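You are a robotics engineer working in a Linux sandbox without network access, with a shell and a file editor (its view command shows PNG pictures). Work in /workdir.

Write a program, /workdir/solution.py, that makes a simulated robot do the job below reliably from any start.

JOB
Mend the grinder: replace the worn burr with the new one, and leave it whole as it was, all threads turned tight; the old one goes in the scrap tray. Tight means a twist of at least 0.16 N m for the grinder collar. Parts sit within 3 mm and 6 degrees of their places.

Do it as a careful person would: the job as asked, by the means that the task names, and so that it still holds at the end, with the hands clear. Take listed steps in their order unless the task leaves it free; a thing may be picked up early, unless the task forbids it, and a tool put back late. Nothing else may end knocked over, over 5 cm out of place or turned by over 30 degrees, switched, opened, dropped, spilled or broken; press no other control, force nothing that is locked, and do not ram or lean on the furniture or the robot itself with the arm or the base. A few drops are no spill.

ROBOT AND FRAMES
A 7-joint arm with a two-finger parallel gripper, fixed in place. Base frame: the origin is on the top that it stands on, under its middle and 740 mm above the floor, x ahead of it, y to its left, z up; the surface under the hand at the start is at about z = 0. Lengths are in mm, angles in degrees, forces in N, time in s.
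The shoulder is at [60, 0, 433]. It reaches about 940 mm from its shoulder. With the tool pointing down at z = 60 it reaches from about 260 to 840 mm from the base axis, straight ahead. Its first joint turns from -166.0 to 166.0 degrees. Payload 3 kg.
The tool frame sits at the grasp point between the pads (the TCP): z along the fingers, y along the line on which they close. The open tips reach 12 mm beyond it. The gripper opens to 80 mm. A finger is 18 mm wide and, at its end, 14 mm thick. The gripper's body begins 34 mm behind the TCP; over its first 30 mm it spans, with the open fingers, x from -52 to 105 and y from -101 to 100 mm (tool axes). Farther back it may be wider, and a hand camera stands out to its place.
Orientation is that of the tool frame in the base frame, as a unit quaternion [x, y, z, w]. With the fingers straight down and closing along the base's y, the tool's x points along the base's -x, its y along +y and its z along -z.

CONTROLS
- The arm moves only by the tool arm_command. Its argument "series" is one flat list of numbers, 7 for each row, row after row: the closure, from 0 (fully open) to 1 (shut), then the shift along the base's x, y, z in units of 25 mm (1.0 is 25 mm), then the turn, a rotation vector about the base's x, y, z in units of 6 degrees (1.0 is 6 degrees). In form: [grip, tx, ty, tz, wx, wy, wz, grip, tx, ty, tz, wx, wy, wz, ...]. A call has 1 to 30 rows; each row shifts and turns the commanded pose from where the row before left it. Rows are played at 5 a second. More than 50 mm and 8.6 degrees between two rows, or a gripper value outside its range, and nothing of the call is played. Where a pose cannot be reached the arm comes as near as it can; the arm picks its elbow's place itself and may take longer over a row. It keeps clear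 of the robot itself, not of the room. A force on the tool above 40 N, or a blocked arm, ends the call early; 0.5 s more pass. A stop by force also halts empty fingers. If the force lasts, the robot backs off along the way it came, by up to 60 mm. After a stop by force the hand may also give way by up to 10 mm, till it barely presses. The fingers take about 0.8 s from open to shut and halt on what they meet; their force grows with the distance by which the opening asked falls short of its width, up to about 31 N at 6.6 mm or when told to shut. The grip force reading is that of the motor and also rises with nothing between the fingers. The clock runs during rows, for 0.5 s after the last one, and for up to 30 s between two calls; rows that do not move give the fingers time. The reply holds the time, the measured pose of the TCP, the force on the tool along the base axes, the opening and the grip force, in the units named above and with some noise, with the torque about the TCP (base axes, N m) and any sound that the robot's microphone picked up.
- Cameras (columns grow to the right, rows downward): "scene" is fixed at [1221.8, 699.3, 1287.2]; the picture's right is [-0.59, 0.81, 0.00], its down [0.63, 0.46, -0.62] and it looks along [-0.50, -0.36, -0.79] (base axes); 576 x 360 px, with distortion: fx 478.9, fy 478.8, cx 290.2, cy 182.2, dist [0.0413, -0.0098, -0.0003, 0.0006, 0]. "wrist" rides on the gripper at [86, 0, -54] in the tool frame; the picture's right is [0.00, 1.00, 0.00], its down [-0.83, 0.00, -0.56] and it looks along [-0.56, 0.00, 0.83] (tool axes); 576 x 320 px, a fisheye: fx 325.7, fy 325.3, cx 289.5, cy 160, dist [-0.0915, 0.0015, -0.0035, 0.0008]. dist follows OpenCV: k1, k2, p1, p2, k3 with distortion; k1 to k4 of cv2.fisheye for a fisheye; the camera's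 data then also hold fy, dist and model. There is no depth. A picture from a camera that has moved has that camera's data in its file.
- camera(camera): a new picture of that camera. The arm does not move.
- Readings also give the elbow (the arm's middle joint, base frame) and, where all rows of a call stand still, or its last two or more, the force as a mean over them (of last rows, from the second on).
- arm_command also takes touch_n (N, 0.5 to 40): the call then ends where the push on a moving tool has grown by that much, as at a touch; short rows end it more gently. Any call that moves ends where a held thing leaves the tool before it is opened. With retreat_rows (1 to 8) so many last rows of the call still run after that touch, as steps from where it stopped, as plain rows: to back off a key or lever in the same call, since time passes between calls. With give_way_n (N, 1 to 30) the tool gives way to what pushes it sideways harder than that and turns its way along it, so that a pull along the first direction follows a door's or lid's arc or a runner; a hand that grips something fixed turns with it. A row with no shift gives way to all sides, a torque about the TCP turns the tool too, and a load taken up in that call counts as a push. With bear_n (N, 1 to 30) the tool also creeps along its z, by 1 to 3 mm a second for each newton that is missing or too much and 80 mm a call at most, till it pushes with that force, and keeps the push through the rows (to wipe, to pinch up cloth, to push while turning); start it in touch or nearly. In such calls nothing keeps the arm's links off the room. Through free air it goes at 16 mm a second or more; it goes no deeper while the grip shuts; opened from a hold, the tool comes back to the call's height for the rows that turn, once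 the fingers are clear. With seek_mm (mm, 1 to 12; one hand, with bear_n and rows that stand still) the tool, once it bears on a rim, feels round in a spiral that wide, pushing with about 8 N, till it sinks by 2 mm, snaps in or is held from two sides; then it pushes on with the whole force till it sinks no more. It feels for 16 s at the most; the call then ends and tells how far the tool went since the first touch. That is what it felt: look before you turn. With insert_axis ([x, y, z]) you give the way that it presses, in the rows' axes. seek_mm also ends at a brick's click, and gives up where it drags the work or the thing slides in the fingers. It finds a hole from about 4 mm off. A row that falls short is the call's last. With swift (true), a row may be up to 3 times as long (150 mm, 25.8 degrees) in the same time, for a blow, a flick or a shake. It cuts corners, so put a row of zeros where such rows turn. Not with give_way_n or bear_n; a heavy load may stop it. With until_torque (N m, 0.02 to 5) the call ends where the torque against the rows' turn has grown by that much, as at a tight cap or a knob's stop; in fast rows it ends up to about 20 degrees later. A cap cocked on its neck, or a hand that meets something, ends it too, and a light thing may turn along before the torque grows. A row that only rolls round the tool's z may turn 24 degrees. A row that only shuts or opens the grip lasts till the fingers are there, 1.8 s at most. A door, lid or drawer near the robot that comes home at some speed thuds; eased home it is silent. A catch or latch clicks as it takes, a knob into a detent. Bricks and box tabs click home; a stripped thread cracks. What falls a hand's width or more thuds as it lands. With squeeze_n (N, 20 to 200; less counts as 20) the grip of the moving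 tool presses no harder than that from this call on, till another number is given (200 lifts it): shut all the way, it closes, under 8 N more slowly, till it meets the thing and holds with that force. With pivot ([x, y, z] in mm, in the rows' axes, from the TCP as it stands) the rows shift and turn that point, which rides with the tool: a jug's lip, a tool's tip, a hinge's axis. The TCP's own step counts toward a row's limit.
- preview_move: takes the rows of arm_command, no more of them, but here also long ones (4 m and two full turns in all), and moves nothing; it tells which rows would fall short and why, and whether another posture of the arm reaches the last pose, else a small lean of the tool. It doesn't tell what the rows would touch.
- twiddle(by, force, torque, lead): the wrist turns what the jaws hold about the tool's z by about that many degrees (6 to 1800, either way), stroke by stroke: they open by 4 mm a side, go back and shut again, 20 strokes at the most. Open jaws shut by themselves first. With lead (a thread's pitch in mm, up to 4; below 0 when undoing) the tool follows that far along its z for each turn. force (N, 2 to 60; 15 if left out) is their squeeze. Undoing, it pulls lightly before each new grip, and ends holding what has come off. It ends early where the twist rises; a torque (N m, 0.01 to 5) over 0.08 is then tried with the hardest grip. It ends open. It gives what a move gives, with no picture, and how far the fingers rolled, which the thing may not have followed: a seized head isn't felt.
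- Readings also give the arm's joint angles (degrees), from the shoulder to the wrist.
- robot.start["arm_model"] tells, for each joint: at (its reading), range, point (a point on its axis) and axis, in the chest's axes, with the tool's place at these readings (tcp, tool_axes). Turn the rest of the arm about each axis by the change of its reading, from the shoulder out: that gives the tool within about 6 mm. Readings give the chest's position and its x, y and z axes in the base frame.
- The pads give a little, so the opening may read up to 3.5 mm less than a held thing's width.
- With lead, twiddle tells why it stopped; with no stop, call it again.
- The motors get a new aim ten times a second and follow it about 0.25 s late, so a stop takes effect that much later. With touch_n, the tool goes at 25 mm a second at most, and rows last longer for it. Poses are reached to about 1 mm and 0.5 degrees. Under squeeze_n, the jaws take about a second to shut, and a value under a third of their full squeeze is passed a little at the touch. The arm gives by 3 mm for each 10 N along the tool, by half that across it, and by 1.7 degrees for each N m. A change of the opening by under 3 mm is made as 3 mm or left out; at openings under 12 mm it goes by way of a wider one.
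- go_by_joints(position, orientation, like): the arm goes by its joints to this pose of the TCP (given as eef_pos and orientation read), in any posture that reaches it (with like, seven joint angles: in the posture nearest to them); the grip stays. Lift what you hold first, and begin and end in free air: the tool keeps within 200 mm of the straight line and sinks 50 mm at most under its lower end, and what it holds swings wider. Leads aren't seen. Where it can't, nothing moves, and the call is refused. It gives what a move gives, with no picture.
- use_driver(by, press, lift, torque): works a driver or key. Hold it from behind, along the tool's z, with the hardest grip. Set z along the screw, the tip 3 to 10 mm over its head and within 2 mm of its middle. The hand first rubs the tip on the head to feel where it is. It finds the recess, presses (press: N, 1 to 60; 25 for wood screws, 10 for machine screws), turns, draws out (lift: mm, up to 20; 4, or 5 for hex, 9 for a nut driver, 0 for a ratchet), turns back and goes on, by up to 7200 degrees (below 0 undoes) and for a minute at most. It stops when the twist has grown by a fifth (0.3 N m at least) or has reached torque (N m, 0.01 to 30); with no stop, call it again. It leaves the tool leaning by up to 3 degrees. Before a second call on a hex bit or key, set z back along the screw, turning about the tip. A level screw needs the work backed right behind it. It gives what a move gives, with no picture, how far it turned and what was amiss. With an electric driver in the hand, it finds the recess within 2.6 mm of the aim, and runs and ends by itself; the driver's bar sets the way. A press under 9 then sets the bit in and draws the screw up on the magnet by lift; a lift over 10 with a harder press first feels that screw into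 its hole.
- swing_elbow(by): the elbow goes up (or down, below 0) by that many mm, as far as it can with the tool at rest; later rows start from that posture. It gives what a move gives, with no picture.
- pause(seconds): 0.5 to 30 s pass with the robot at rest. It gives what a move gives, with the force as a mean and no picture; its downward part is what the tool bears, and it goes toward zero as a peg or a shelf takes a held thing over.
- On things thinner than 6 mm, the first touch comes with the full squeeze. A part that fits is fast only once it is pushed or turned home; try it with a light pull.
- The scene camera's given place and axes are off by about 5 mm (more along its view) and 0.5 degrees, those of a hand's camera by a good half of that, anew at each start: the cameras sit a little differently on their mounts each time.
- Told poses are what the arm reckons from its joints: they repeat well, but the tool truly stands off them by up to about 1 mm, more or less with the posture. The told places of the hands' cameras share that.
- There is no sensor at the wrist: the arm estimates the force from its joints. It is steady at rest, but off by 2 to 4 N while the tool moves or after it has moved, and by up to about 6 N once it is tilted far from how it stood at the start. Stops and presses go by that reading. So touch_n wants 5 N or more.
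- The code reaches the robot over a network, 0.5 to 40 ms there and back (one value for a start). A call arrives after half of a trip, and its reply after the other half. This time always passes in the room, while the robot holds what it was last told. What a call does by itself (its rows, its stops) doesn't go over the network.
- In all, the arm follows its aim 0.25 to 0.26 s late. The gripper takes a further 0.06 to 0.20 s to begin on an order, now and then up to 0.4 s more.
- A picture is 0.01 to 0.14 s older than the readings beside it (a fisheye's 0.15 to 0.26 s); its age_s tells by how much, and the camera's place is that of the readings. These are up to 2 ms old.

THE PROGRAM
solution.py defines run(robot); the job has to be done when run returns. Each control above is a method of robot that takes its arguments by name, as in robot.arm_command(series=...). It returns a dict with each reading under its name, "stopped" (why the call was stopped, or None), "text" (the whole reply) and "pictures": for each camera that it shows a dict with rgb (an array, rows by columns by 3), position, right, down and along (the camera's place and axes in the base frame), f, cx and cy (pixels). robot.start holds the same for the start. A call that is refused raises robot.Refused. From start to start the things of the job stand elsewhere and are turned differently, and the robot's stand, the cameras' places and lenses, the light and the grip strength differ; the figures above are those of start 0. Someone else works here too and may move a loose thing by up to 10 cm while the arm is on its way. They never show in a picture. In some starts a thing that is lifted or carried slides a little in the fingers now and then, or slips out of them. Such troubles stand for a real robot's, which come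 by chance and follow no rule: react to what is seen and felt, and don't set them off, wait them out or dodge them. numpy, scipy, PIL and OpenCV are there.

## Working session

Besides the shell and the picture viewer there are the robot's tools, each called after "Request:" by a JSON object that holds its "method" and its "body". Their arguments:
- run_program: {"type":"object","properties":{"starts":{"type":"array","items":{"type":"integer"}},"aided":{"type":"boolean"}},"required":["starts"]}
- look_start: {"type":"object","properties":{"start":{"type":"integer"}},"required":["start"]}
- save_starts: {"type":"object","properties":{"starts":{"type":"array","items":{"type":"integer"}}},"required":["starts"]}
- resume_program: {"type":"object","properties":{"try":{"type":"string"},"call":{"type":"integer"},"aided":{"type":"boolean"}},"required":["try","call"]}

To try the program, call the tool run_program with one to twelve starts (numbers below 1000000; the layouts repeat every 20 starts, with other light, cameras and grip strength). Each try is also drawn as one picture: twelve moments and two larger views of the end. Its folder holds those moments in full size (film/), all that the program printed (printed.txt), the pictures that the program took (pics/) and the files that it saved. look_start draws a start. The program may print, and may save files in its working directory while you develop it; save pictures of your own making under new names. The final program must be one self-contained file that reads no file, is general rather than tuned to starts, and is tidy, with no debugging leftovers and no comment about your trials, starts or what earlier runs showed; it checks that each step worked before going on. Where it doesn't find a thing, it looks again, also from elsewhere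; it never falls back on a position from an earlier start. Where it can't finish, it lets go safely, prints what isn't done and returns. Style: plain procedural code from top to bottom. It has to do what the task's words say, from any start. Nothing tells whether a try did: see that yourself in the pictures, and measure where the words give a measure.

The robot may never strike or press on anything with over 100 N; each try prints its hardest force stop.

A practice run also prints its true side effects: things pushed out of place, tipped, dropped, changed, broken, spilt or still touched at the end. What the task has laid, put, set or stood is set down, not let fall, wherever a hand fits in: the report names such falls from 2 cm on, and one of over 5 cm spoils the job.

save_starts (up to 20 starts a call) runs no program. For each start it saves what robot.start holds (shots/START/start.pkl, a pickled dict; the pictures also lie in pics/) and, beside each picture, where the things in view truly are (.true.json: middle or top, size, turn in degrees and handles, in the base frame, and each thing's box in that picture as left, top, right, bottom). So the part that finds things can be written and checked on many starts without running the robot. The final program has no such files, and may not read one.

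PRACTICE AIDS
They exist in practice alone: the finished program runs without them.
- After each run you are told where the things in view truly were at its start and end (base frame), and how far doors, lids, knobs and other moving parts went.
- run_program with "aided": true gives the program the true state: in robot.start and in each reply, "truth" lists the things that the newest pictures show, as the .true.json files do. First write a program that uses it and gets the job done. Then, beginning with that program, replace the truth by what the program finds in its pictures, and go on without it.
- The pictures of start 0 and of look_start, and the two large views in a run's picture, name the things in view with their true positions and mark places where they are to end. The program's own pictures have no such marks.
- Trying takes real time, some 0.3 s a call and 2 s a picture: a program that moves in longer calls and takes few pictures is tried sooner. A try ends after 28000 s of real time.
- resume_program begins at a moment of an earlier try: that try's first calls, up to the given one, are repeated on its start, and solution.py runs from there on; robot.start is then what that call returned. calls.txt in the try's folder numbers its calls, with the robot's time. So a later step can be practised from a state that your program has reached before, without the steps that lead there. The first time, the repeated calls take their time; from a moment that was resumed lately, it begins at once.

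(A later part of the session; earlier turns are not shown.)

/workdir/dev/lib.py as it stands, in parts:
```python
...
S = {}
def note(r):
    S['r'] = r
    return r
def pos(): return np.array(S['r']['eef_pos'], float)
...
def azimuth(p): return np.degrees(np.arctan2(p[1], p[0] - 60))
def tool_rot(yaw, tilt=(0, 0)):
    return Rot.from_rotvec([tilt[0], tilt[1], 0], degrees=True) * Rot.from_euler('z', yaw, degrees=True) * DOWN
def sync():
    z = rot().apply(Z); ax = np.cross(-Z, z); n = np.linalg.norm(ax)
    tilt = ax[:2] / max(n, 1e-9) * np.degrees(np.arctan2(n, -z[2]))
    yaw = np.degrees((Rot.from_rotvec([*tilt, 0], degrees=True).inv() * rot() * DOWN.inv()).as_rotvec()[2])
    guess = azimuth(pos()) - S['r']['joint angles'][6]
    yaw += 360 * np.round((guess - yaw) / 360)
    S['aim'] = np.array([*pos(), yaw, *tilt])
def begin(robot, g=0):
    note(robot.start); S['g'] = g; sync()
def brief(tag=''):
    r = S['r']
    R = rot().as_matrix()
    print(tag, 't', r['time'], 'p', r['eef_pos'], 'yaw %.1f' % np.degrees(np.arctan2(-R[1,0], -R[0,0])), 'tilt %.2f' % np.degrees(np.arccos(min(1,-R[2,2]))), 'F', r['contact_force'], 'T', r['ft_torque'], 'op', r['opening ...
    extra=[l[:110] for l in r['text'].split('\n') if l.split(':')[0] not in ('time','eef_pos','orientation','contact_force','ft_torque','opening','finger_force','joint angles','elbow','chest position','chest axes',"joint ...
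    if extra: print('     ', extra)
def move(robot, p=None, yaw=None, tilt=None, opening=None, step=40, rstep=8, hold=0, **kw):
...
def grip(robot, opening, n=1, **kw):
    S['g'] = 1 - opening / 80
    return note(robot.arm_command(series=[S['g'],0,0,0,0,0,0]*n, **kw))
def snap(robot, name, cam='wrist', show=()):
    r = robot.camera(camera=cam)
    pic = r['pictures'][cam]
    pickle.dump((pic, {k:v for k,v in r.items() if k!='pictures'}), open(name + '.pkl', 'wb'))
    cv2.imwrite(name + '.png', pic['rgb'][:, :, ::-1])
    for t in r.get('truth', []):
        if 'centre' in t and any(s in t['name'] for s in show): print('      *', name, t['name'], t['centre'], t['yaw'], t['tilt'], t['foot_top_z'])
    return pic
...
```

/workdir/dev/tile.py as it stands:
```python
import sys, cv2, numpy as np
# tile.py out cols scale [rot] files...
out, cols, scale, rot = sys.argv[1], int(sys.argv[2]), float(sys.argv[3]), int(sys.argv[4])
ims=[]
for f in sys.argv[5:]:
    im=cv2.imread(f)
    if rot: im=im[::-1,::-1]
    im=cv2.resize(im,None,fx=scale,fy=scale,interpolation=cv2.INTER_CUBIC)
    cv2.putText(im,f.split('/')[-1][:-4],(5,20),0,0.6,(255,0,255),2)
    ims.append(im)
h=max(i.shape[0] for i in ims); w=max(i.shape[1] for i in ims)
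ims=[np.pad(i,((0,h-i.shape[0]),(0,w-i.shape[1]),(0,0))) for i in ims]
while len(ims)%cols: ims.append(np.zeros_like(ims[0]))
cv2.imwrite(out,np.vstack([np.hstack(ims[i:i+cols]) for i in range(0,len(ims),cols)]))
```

View /workdir/pics/t.png

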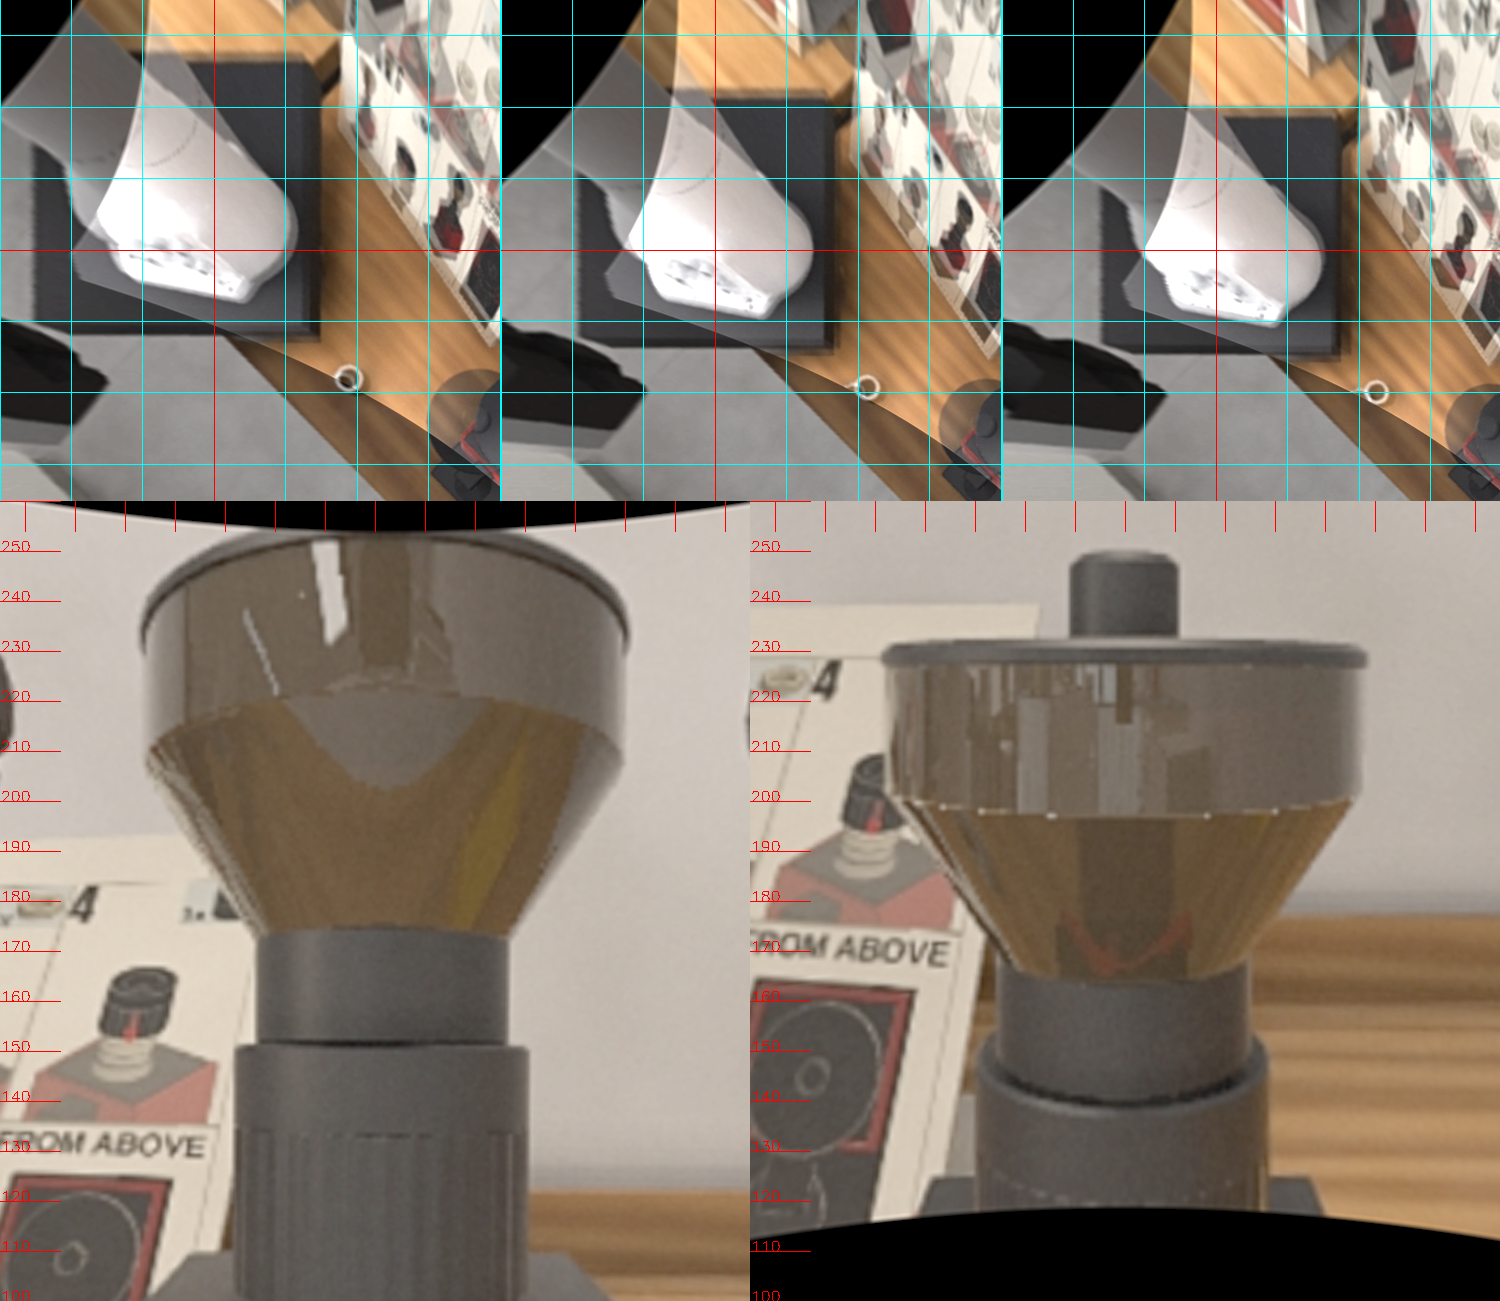

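```bash
cd /workdir && cat > dev/e12.py <<'E'
def fetch(robot, name, B, zg, top, yaw, opening, cruise, side=0):
    off = tool_rot(yaw).apply([0, side, 0])
    move(robot, [*pos()[:2], max(cruise, pos()[2])]); move(robot, B + cruise*Z, yaw, opening=80)
    move(robot, B + (top+75)*Z, hold=2); snap(robot, name + '_look')
    move(robot, B + off + (top+25)*Z, opening=opening); move(robot, B + off + zg*Z, step=5, touch_n=7)
    grip(robot, 0); brief(name)
def carry(robot, name, P, zg, yaw, cruise, side=0, over=20, tests=()):
    off = tool_rot(yaw).apply([0, side, 0])
    move(robot, pos() + 20*Z, step=4, touch_n=15)
    move(robot, [*pos()[:2], cruise], step=20); move(robot, P + off + cruise*Z, yaw, step=25)
    move(robot, P + off + (zg+over)*Z, step=20, hold=2); snap(robot, name + '_held')
    for dx, dy in list(tests) + [(0,0)]:
        C = P + off + [dx, dy, 0]
        move(robot, C + (zg+over)*Z, step=10)
        r = move(robot, C + (zg-6)*Z, step=2, touch_n=6)
        print(name, (dx,dy), 'ends', (pos() - P - off - zg*Z).round(1).tolist(), r['contact_force'])
        if (dx, dy) != (0,0): move(robot, pos()*[1,1,0] + (zg+over)*Z, step=5)
def leave(robot, name, P, top, opening):
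    grip(robot, opening); move(robot, pos()*[1,1,0] + (top+25)*Z, step=10)
    move(robot, P + (top+75)*Z, opening=80, hold=2); snap(robot, name + '_left', show=[name.split('_')[0]])
def run(robot):
    begin(robot, 0)
    T = {t['name']: np.array(t['centre']) for t in robot.start['truth'] if 'centre' in t}
    G = T['hopper lid'] * [1,1,0]; B = T['new burr'] * [1,1,0]
    az = azimuth(G)
    move(robot, [*pos()[:2], 480]); move(robot, G + 480*Z, az)
    for k, y in enumerate([-90, 0, 90, 180]):
        move(robot, G + 480*Z, az + y, hold=2); snap(robot, f's{k}')
    for k, (y, h) in enumerate([(180, 330), (90, 295), (-90, 295), (0, 330)]):
        move(robot, G + h*Z, az + y, hold=2); snap(robot, f'c{k}')
    L, H, C, R, Tr = (np.array([*p, 0.]) for p in [(740,180),(450,440),(640,340),(500,270),(710,30)])
    fetch(robot, 'lid_g', G, 249, 253, 10, 50, 300); carry(robot, 'lid_t', L, 25, 10, 290); leave(robot, 'lid_t', L, 29, 50)
    fetch(robot, 'hopper_g', G, 224, 231, 10, 24, 300, 44.3); carry(robot, 'hopper_t', H, 81, 40, 270, 44.3); leave(robot, 'hopper_t', H, 88, 20)
    fetch(robot, 'collar_g', G, 148, 156, 10, 80, 220)
    for i in range(2):
        note(robot.twiddle(by=-600, force=30, lead=-2)); brief('tw')
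        if S['r']['opening'] < 60: break
    sync(); move(robot, G + 154*Z, 10, opening=80); grip(robot, 0)
    carry(robot, 'collar_t', C, 39, 30, 200); leave(robot, 'collar_t', C, 47, 80)
    fetch(robot, 'ring_g', G, 139, 140, 10, 70, 200); carry(robot, 'ring_t', R, 15, 20, 180); leave(robot, 'ring_t', R, 16, 70)
    fetch(robot, 'worn_g', G, 133.5, 129, 10, 70, 200); carry(robot, 'worn_t', Tr, 32.5, 0, 180); leave(robot, 'worn_t', Tr, 28, 60)
    move(robot, [*pos()[:2], 200]); move(robot, G + 194*Z, 10, hold=2); snap(robot, 'seat_g_look')
    fetch(robot, 'new_t', B, 28.5, 24, 10, 70, 190); carry(robot, 'new_g', G, 133.5, 10, 180, over=25)
    if pos()[2] > 135.5: return
    leave(robot, 'new_g', G, 129, 70)
    fetch(robot, 'ring_t', R, 15, 16, 20, 70, 190); carry(robot, 'ring_g', G, 139, 10, 180, over=15)
    if pos()[2] > 141: return
    leave(robot, 'ring_g', G, 140, 70)
    fetch(robot, 'collar_t', C, 39, 47, 30, 80, 200); carry(robot, 'collar_g', G, 154, 10, 210, over=35); leave(robot, 'collar_g', G, 162, 80)
    move(robot, G + 190*Z); move(robot, G + 152*Z, step=5, touch_n=7)
    for i in range(3):
        note(robot.twiddle(by=1400, force=30, lead=2, torque=0.4)); brief('tw')
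        if 'twist' in S['r']['text']: break
    sync(); move(robot, G + 231*Z, opening=80); move(robot, yaw=10, hold=2); snap(robot, 'collar_g_tight', show=['collar','body'])
    offs = [(1,0),(2,0),(3,0),(0,-1),(0,-2),(0,-3),(0,2)] if B[0] < 300 else []
    fetch(robot, 'hopper_t', H, 81, 88, 40, 24, 230, 44.3); carry(robot, 'hopper_g', G, 224, 10, 270, 44.3, over=22, tests=offs); leave(robot, 'hopper_g', G, 231, 20)
    fetch(robot, 'lid_t', L, 25, 29, 10, 50, 300); carry(robot, 'lid_g', G, 249, 10, 290, over=15, tests=offs); leave(robot, 'lid_g', G, 253, 50)
E
cat dev/lib.py dev/e12.py > solution.py
```

```text
(no output)
```

Request:
{"method": "run_program", "body": {"starts": [8,28,48,38], "aided": true}}

```text
start 8: the program ran to its end; ended at 298 s after 129 calls; force stops 0; side effects: mill burr is still touched; picture: runs/016_start8/film.png
truly, at the start (base frame, mm): new burr middle [347.0, 76.0, 12.0], turned -59.0 degrees; bean hopper middle [480.0, 90.0, 187.0], turned 0.0 degrees; hopper lid middle [480.0, 90.0, 239.0], turned 0.0 degrees; grinder collar middle [480.0, 90.0, 133.0], turned 0.0 degrees; scrap tray top [710.0, 30.0, 4.0], turned 0.0 degrees; grinder body middle [480.0, 62.0, 64.0], turned 0.0 degrees
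truly, at the end (base frame, mm): new burr middle [480.0, 90.0, 130.0], turned -61.0 degrees; pressure ring middle [498.0, 269.0, 8.0], turned 11.0 degrees; bean hopper middle [458.0, 450.0, 44.0], turned 28.0 degrees; hopper lid middle [740.0, 180.0, 15.0], turned 0.0 degrees; grinder collar middle [641.0, 341.0, 24.0], turned 84.0 degrees; worn burr middle [707.0, 30.0, 16.0], turned -9.0 degrees; scrap tray top [710.0, 30.0, 4.0], turned 0.0 degrees; grinder body middle [478.0, 64.0, 64.0], turned 3.0 degrees; scrap tray middle [710.0, 30.0, 14.0], turned 0.0 degrees; leaflet middle [124.0, 365.0, 133.0], turned 5.0 degrees
lid_g t 36.7 p [479.9, 89.7, 248.5] yaw 10.1 tilt 0.23 F [0.5, -3.4, -1.1] T [0.42, -0.01, -0.02] op 20.9 ff 35.7
lid_t (0, 0) ends [1.7, 0.5, -0.1] [0.2, -2.7, 0.7]
      * lid_t_left hopper lid [740.0, 180.0, 15.0] 0.0 0 [0.0, 29.0]
hopper_g t 62.5 p [471.3, 133.4, 223.8] yaw 10.0 tilt 0.11 F [1.4, -2.3, 0.4] T [0.3, 0.1, 0.12] op 1.5 ff 35.9
hopper_t (0, 0) ends [6.9, 7.6, 31.7] [-0.2, -2.9, -0.2]
      * hopper_t_left bean hopper [458.0, 450.0, 44.0] 28.0 0 [0.0, 88.0]
      * hopper_t_left hopper lid [740.0, 180.0, 15.0] 0.0 0 [0.0, 29.0]
collar_g t 85.6 p [479.6, 89.7, 147.3] yaw 10.0 tilt 0.32 F [1.0, -2.7, 0.9] T [0.39, 0.1, -0.05] op 56.7 ff 35.9
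      ['hardest press of base, trunk or arm so far: 46 N', 'stops so far: 3']
tw t 124.5 p [480.2, 89.3, 150.6] yaw -109.6 tilt 0.46 F [-1.5, -2.5, 1.1] T [0.4, -0.23, -0.09] op 71.8 ff 0.0
      ['hardest press of base, trunk or arm so far: 46 N', 'stops so far: 3', 'fingers rolled: -600.0', 'strokes: 4']
tw t 209.3 p [479.2, 89.2, 153.8] yaw 80.8 tilt 0.70 F [1.8, -3.3, 0.7] T [0.48, 0.17, -0.05] op 71.4 ff 0.0
      ['hardest press of base, trunk or arm so far: 46 N', 'stops so far: 3', 'fingers rolled: -598.0', 'strokes: 8', 'stopped: it turns too hard, or the strokes slip, at about 1.26 N m']
collar_t (0, 0) ends [0.5, 0.8, 2.8] [-0.1, -3.2, 2.9]
      * collar_t_left grinder collar [641.0, 341.0, 24.0] 84.0 0 [0.0, 47.0]
ring_g t 237.2 p [479.2, 89.4, 139.1] yaw 10.4 tilt 0.23 F [0.2, -2.5, 0.9] T [0.25, -0.09, -0.18] op 44.2 ff 35.6
      ['hardest press of base, trunk or arm so far: 46 N', 'stops so far: 3']
ring_t (0, 0) ends [0.0, 0.0, 0.1] [1.7, -3.4, -1.3]
      * ring_t_left pressure ring [498.0, 269.0, 8.0] 11.0 0 [0.0, 16.0]
worn_g t 260.0 p [479.1, 90.3, 133.2] yaw 10.0 tilt 0.16 F [-0.7, 1.0, 1.4] T [0.52, 0.13, -0.07] op 41.0 ff 35.9
      ['hardest press of base, trunk or arm so far: 46 N', 'stops so far: 3']
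worn_t (0, 0) ends [-0.3, -0.1, -0.1] [-0.2, -4.2, -0.3]
      * worn_t_left worn burr [707.0, 30.0, 16.0] -9.0 0 [4.0, 28.0]
new_t t 287.0 p [346.1, 76.1, 28.4] yaw 10.2 tilt 0.36 F [0.3, -4.2, -0.1] T [0.55, -0.08, 0.04] op 40.9 ff 35.9
      ['hardest press of base, trunk or arm so far: 46 N', 'stops so far: 3']
new_g (0, 0) ends [-1.1, -0.3, 12.8] [1.4, -2.9, -0.9]

start 28: the program ran to its end; ended at 461 s after 213 calls; force stops 0; side effects: none; picture: runs/016_start28/film.png
truly, at the start (base frame, mm): new burr middle [347.0, 76.0, 12.0], turned -59.0 degrees; bean hopper middle [480.0, 90.0, 187.0], turned 0.0 degrees; hopper lid middle [480.0, 90.0, 239.0], turned 0.0 degrees; grinder collar middle [480.0, 90.0, 133.0], turned 0.0 degrees; scrap tray top [710.0, 30.0, 4.0], turned 0.0 degrees; grinder body middle [480.0, 62.0, 64.0], turned 0.0 degrees
truly, at the end (base frame, mm): bean hopper middle [484.0, 513.0, 35.0], turned 14.0 degrees; hopper lid middle [480.0, 89.0, 164.0], turned -1.0 degrees; grinder collar middle [480.0, 90.0, 133.0], turned 46.0 degrees; worn burr middle [710.0, 30.0, 16.0], turned -15.0 degrees; scrap tray top [710.0, 30.0, 4.0], turned 0.0 degrees; grinder body middle [480.0, 62.0, 64.0], turned 0.0 degrees; scrap tray middle [710.0, 30.0, 14.0], turned 0.0 degrees
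-2.0, 0.5, 1.4]
      * worn_t_left worn burr [710.0, 30.0, 16.0] -15.0 0 [4.0, 28.0]
new_t t 250.2 p [346.4, 76.1, 28.4] yaw 10.3 tilt 0.26 F [-0.8, 1.2, 1.5] T [0.03, -0.36, 0.11] op 40.8 ff 32.9
      ['hardest press of base, trunk or arm so far: 46 N', 'stops so far: 3']
new_g (0, 0) ends [-0.4, 0.6, -0.1] [-1.8, 0.3, -0.1]
      * new_g_left new burr [480.0, 90.0, 117.0] -60.0 0 [105.0, 129.0]
ring_t t 274.9 p [499.9, 269.8, 15.3] yaw 19.6 tilt 0.26 F [0.1, -0.3, -0.1] T [-0.02, -0.28, 0.1] op 44.0 ff 32.7
      ['hardest press of base, trunk or arm so far: 46 N', 'stops so far: 3']
ring_g (0, 0) ends [0.0, -0.3, 0.2] [-1.2, 0.5, 0.9]
      * ring_g_left pressure ring [480.0, 89.0, 132.0] -1.0 0 [124.0, 140.0]
collar_t t 298.3 p [639.6, 340.2, 38.3] yaw 30.3 tilt 0.36 F [-0.3, 0.4, 0.7] T [0.22, -0.29, -0.16] op 57.8 ff 32.4
      ['hardest press of base, trunk or arm so far: 46 N', 'stops so far: 3']
collar_g (0, 0) ends [-0.9, 0.2, -0.3] [-1.7, 1.7, -4.5]
      * collar_g_left grinder collar [480.0, 90.0, 139.0] 61.0 0 [115.0, 162.0]
tw t 384.2 p [480.5, 90.6, 149.4] yaw -130.8 tilt 0.57 F [-1.9, 0.5, 0.3] T [0.15, -0.49, -0.06] op 72.6 ff 0.0
      ['hardest press of base, trunk or arm so far: 46 N', 'stops so far: 3', 'fingers rolled: 1040.0', 'strokes: 7']
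tw t 407.1 p [480.4, 90.6, 149.7] yaw 50.9 tilt 0.51 F [-1.2, -0.2, 0.0] T [0.11, -0.21, -0.1] op 72.9 ff 0.0
      ['hardest press of base, trunk or arm so far: 46 N', 'stops so far: 3', 'fingers rolled: 42.0', 'strokes: 2', 'stopped: the twist at the wrist rose to the torque asked for']
      * collar_g_tight grinder collar [480.0, 90.0, 133.0] 46.0 0 [109.0, 156.0]
      * collar_g_tight grinder body [480.0, 62.0, 64.0] 0.0 0 [0.0, 128.0]
hopper_t t 419.5 p [423.6, 479.0, 111.1] yaw 39.9 tilt 0.77 F [-0.9, 0.5, -0.2] T [-0.1, -0.16, -0.14] op 0.0 ff 25.7
      ['the forearm leant on something, up to 11 N', 'hardest press of base, trunk or arm so far: 46 N', 'stops so far: 4']
hopper_g (0, 0) ends [0.8, -0.2, -8.1] [-0.4, 0.8, 1.0]
      * hopper_g_left bean hopper [484.0, 513.0, 35.0] 14.0 68 [-40.0, 110.0]
      * hopper_g_left hopper lid [740.0, 180.0, 15.0] 0.0 0 [0.0, 29.0]
lid_t t 444.3 p [740.6, 179.3, 23.9] yaw 10.3 tilt 0.11 F [-0.3, -0.3, 1.2] T [0.09, -0.19, 0.04] op 20.8 ff 33.4
      ['hardest press of base, trunk or arm so far: 46 N', 'stops so far: 4']
lid_g (0, 0) ends [-0.5, -0.3, -7.8] [-1.7, 1.4, 1.3]
      * lid_g_left hopper lid [480.0, 89.0, 164.0] -1.0 0 [149.0, 178.0]

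start 48: the program ran to its end; ended at 468 s after 212 calls; force stops 0; side effects: none; picture: runs/016_start48/film.png
truly, at the start (base frame, mm): new burr middle [347.0, 76.0, 12.0], turned -59.0 degrees; bean hopper middle [480.0, 90.0, 187.0], turned 0.0 degrees; hopper lid middle [480.0, 90.0, 239.0], turned 0.0 degrees; grinder collar middle [480.0, 90.0, 133.0], turned 0.0 degrees; scrap tray top [710.0, 30.0, 4.0], turned 0.0 degrees
truly, at the end (base frame, mm): bean hopper middle [460.0, 451.0, 44.0], turned 31.0 degrees; hopper lid middle [481.0, 90.0, 164.0], turned -1.0 degrees; grinder collar middle [480.0, 90.0, 133.0], turned 110.0 degrees; worn burr middle [710.0, 30.0, 16.0], turned -15.0 degrees; scrap tray top [710.0, 30.0, 4.0], turned 0.0 degrees; grinder body middle [480.0, 62.0, 64.0], turned 0.0 degrees; scrap tray middle [710.0, 30.0, 14.0], turned 0.0 degrees
ps so far: 3']
worn_t (0, 0) ends [0.6, -0.3, -0.3] [-0.3, 1.3, 1.7]
      * worn_t_left worn burr [710.0, 30.0, 16.0] -15.0 0 [4.0, 28.0]
new_t t 260.7 p [346.3, 76.2, 28.0] yaw 10.0 tilt 0.16 F [-0.4, 1.2, -0.7] T [-0.21, -0.16, 0.03] op 40.8 ff 36.1
      ['hardest press of base, trunk or arm so far: 45 N', 'stops so far: 3']
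new_g (0, 0) ends [-0.7, -0.4, -0.9] [-2.0, 2.0, 0.6]
      * new_g_left new burr [480.0, 90.0, 117.0] -59.0 0 [105.0, 129.0]
ring_t t 284.1 p [499.6, 269.6, 15.2] yaw 20.0 tilt 0.26 F [-1.5, 1.5, -0.1] T [-0.15, -0.3, 0.06] op 44.0 ff 35.6
      ['hardest press of base, trunk or arm so far: 45 N', 'stops so far: 3']
ring_g (0, 0) ends [0.5, -0.1, 0.3] [-1.0, 1.0, 1.6]
      * ring_g_left pressure ring [480.0, 90.0, 132.0] -1.0 0 [124.0, 140.0]
collar_t t 306.7 p [639.7, 339.7, 39.1] yaw 30.1 tilt 0.26 F [-0.1, 1.5, 0.5] T [-0.25, 0.0, 0.07] op 57.2 ff 36.0
      ['hardest press of base, trunk or arm so far: 45 N', 'stops so far: 3']
collar_g (0, 0) ends [0.3, -0.1, 0.9] [3.0, 0.6, -0.5]
      * collar_g_left grinder collar [480.0, 90.0, 139.0] 109.0 0 [115.0, 162.0]
tw t 393.2 p [479.8, 90.8, 146.6] yaw -130.5 tilt 0.11 F [0.2, -0.7, 0.6] T [-0.03, -0.09, 0.1] op 71.8 ff 0.2
      ['hardest press of base, trunk or arm so far: 45 N', 'stops so far: 3', 'fingers rolled: 1040.0', 'strokes: 7']
tw t 416.0 p [479.6, 90.8, 146.1] yaw 65.2 tilt 0.65 F [-1.9, 0.9, -0.3] T [-0.23, -0.24, 0.1] op 72.1 ff 0.0
      ['hardest press of base, trunk or arm so far: 45 N', 'stops so far: 3', 'fingers rolled: 31.0', 'strokes: 2', 'stopped: the twist at the wrist rose to the torque asked for']
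      * collar_g_tight grinder collar [480.0, 90.0, 133.0] 110.0 0 [109.0, 156.0]
      * collar_g_tight grinder body [480.0, 62.0, 64.0] 0.0 0 [0.0, 128.0]
hopper_t t 427.0 p [422.0, 474.5, 107.9] yaw 40.1 tilt 0.36 F [-1.6, 0.3, -0.2] T [-0.21, -0.21, 0.0] op 0.0 ff 24.7
      ['hardest press of base, trunk or arm so far: 45 N', 'stops so far: 4']
hopper_g (0, 0) ends [-0.3, -0.2, -6.2] [-0.4, 1.2, 1.1]
      * hopper_g_left bean hopper [460.0, 451.0, 44.0] 31.0 0 [0.0, 88.0]
      * hopper_g_left hopper lid [740.0, 181.0, 15.0] 0.0 0 [0.0, 29.0]
lid_t t 451.9 p [739.6, 180.0, 25.3] yaw 9.9 tilt 0.16 F [-0.1, 0.4, -0.2] T [-0.06, -0.11, 0.05] op 20.8 ff 35.8
      ['hardest press of base, trunk or arm so far: 45 N', 'stops so far: 4']
lid_g (0, 0) ends [0.4, -0.4, -5.6] [0.0, 1.0, 0.5]
      * lid_g_left hopper lid [481.0, 90.0, 164.0] -1.0 0 [149.0, 178.0]

start 38: the program ran to its end; ended at 299 s after 147 calls; force stops 4, the hardest at 53 N; side effects: none; picture: runs/016_start38/film.png
truly, at the start (base frame, mm): new burr middle [287.0, 137.0, 12.0], turned -27.0 degrees; bean hopper middle [480.0, 90.0, 187.0], turned 0.0 degrees; hopper lid middle [480.0, 90.0, 239.0], turned 0.0 degrees; grinder collar middle [480.0, 90.0, 133.0], turned 0.0 degrees; scrap tray top [710.0, 30.0, 4.0], turned 0.0 degrees
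truly, at the end (base frame, mm): 
lid_g t 37.8 p [480.1, 90.1, 248.8] yaw 10.1 tilt 0.23 F [0.8, 1.7, 0.9] T [-0.25, -0.01, -0.05] op 20.9 ff 44.2
lid_t (0, 0) ends [0.5, 0.1, 16.6] [1.2, 0.1, 1.9]
      * lid_t_left hopper lid [743.0, 179.0, 15.0] 0.0 0 [0.0, 29.0]
hopper_g t 61.8 p [471.2, 133.3, 223.9] yaw 10.0 tilt 0.36 F [2.1, 1.5, 1.6] T [-0.17, 0.12, -0.06] op 1.4 ff 43.6
hopper_t (0, 0) ends [2.0, -0.5, 170.5] [0.1, 0.9, -0.6]
collar_g t 83.9 p [480.5, 90.3, 149.4] yaw 9.8 tilt 0.41 F [0.3, 0.1, -0.2] T [-0.11, -0.08, -0.11] op 56.9 ff 43.3
      ['stops so far: 4, the hardest at 53 N']
tw t 122.7 p [480.3, 90.1, 152.8] yaw -109.7 tilt 0.23 F [1.2, 1.6, 0.6] T [-0.27, 0.07, 0.0] op 71.6 ff 0.0
      ['stops so far: 4, the hardest at 53 N', 'fingers rolled: -600.0', 'strokes: 4']
tw t 182.9 p [480.5, 90.3, 155.6] yaw 131.0 tilt 1.38 F [1.4, 1.6, 1.0] T [-0.08, -0.03, -0.01] op 71.6 ff 0.1
      ['stops so far: 4, the hardest at 53 N', 'fingers rolled: -600.0', 'strokes: 5']
collar_t (0, 0) ends [0.3, 0.9, -0.2] [1.5, 0.6, 1.5]
ring_g t 213.0 p [479.4, 89.9, 139.4] yaw 9.6 tilt 0.34 F [1.6, 1.1, 1.4] T [-0.16, 0.07, 0.05] op 43.9 ff 43.6
      ['stops so far: 4, the hardest at 53 N']
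ring_t (0, 0) ends [-0.7, -0.2, 0.5] [0.5, 0.8, 1.6]
worn_g t 236.1 p [480.4, 89.8, 133.6] yaw 10.2 tilt 0.11 F [1.3, 1.8, 0.4] T [-0.15, 0.17, 0.06] op 40.7 ff 44.1
      ['stops so far: 4, the hardest at 53 N']
worn_t (0, 0) ends [1.2, 0.2, -0.3] [1.0, -0.1, 1.2]
new_t t 263.7 p [286.5, 136.3, 28.1] yaw 9.8 tilt 0.36 F [0.6, 0.8, 1.3] T [-0.19, -0.03, 0.01] op 41.0 ff 44.1
      ['stops so far: 4, the hardest at 53 N']
new_g (0, 0) ends [-1.1, -0.4, -0.4] [-0.6, 0.7, 1.0]
ring_t t 288.6 p [499.8, 270.1, 15.3] yaw 20.1 tilt 0.00 F [1.8, 1.1, 1.1] T [-0.25, 0.04, 0.02] op 43.9 ff 43.3
      ['stops so far: 4, the hardest at 53 N']
ring_g (0, 0) ends [0.2, 0.4, 2.5] [1.9, 1.4, 0.1]
```

View /workdir/runs/016_start38/film.png

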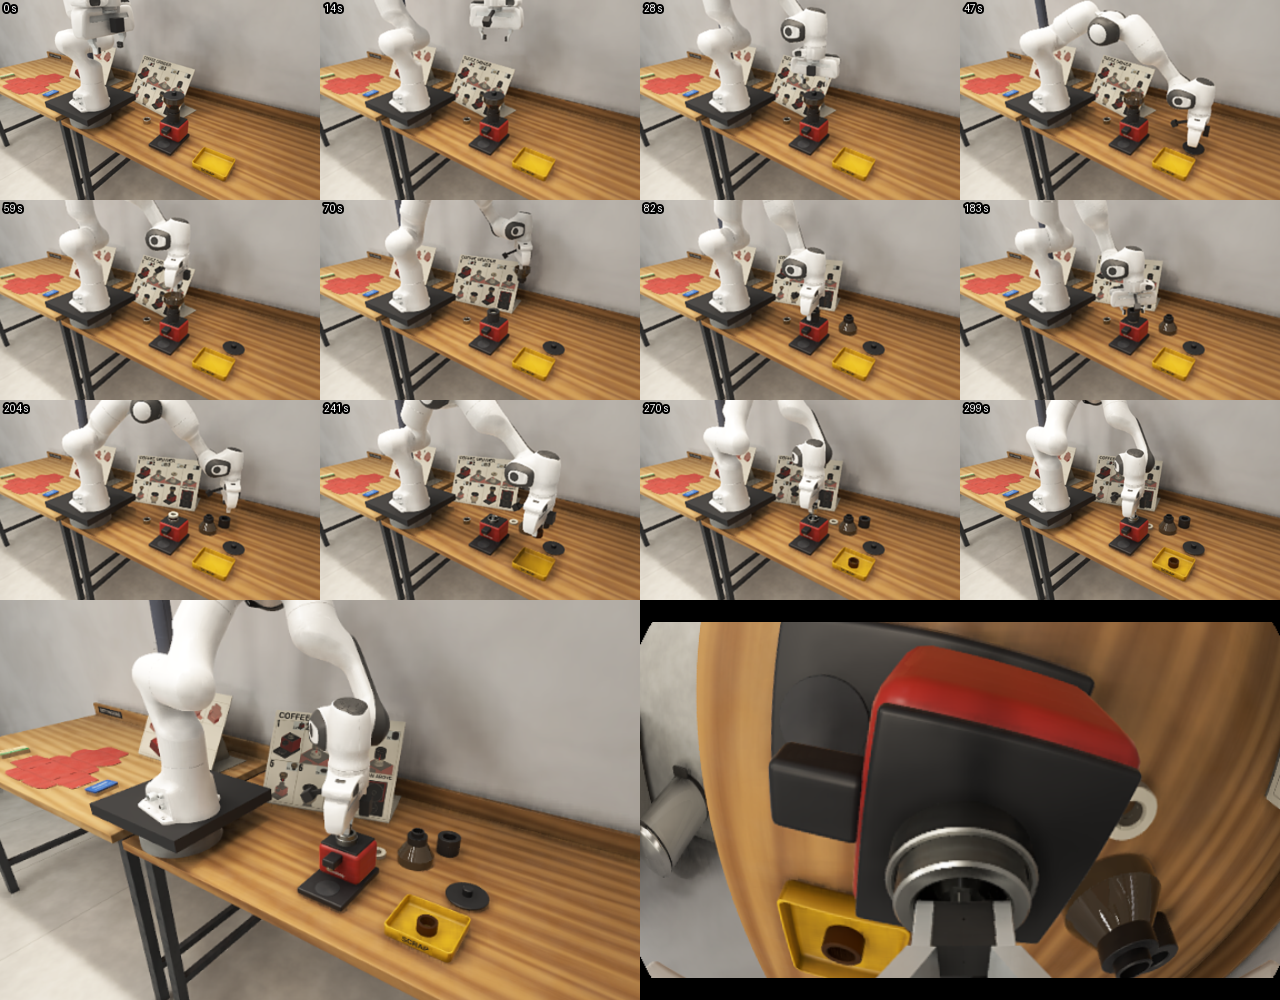

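```bash
cd /workdir && head -12 runs/016_start28/printed.txt | cut -c1-200; sed -n 26,42p runs/016_start38/calls.txt;  python3 dev/tile.py pics/t.png 3 1 1 runs/016_start38/{lid_t_held,hopper_t_held,hopper_t_left}.png runs/016_start28/{hopper_t_held,hopper_t_left,s2}.png
```

```text
lid_g t 36.3 p [479.7, 89.9, 249.4] yaw 9.9 tilt 0.11 F [0.1, 0.4, 0.7] T [-0.13, -0.19, -0.11] op 20.8 ff 32.8
lid_t (0, 0) ends [0.0, 0.3, 0.3] [-0.6, 0.3, 0.4]
      * lid_t_left hopper lid [740.0, 180.0, 15.0] 0.0 0 [0.0, 29.0]
hopper_g t 62.8 p [472.0, 133.5, 224.1] yaw 10.2 tilt 0.11 F [-0.4, 0.1, 1.2] T [0.0, -0.19, -0.04] op 1.6 ff 33.3
hopper_t (0, 0) ends [7.2, 8.1, 30.0] [-0.8, -0.5, -1.8]
      * hopper_t_left bean hopper [483.0, 513.0, 35.0] 13.0 68 [-41.0, 110.0]
      * hopper_t_left hopper lid [740.0, 180.0, 15.0] 0.0 0 [0.0, 29.0]
collar_g t 86.4 p [479.6, 90.3, 146.8] yaw 10.0 tilt 0.32 F [-0.6, 4.4, 0.6] T [-0.06, -0.01, 0.03] op 56.7 ff 32.5
      ['hardest press of base, trunk or arm so far: 46 N', 'stops so far: 3']
tw t 123.9 p [480.1, 90.1, 149.9] yaw -109.5 tilt 0.26 F [-1.3, 0.4, -0.5] T [0.07, -0.28, -0.04] op 71.8 ff 0.0
      ['hardest press of base, trunk or arm so far: 46 N', 'stops so far: 3', 'fingers rolled: -600.0', 'strokes: 4']
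tw t 167.3 p [479.8, 90.2, 157.2] yaw -109.0 tilt 0.80 F [-0.1, 0.7, -1.5] T [-0.1, -0.16, -0.09] op 56.7 ff 32.5
26 39.4 s arm_command
27 40.3 s arm_command
28 43.3 s arm_command
29 46.7 s arm_command
30 46.7 s camera
31 47.5 s arm_command
32 49.0 s arm_command
33 50.1 s arm_command
34 51.0 s arm_command
35 52.4 s arm_command
36 52.4 s camera
37 54.0 s arm_command
38 56.1 s arm_command
39 57.2 s arm_command
40 57.2 s camera
41 58.7 s arm_command
42 60.7 s arm_command
```

View /workdir/pics/t.png

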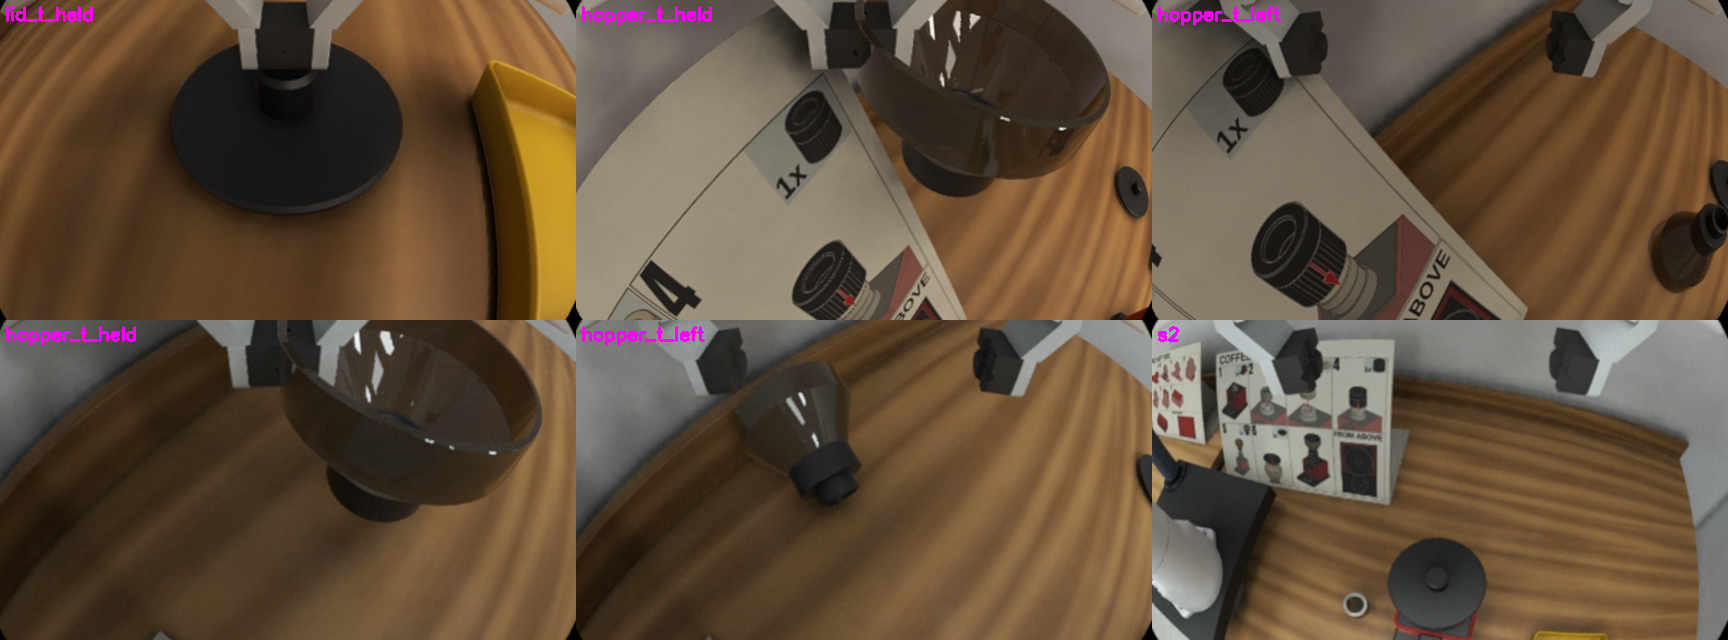

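```bash
cd /workdir && python3 - <<'E'
import cv2,numpy as np
ims=[]
for s,n in [(48,'lid_t_left'),(48,'hopper_g_look'),(48,'collar_g_look'),(48,'collar_t_left'),(48,'ring_t_left'),(48,'new_t_look'),(38,'new_t_look'),(48,'new_g_left'),(48,'seat_g_look')]:
    im=cv2.imread(f'runs/016_start{s}/{n}.png')[::-1,::-1]
    h=125 if n[:3] in('lid','hop') else 85
    im=im[165-h:165+h,288-h:288+h]
    im=(255*(im/255.)**0.7).astype(np.uint8)
    ims.append(cv2.resize(im,(480,480),interpolation=cv2.INTER_CUBIC))
cv2.imwrite('pics/t.png',np.vstack([np.hstack(ims[i:i+3]) for i in (0,3,6)]))
E
python3 dev/tile.py pics/t2.png 3 1 1 runs/016_start48/{lid_g_held,hopper_t_held,collar_g_held,ring_g_held,new_g_held,collar_t_held}.png
```

```text
(no output)
```

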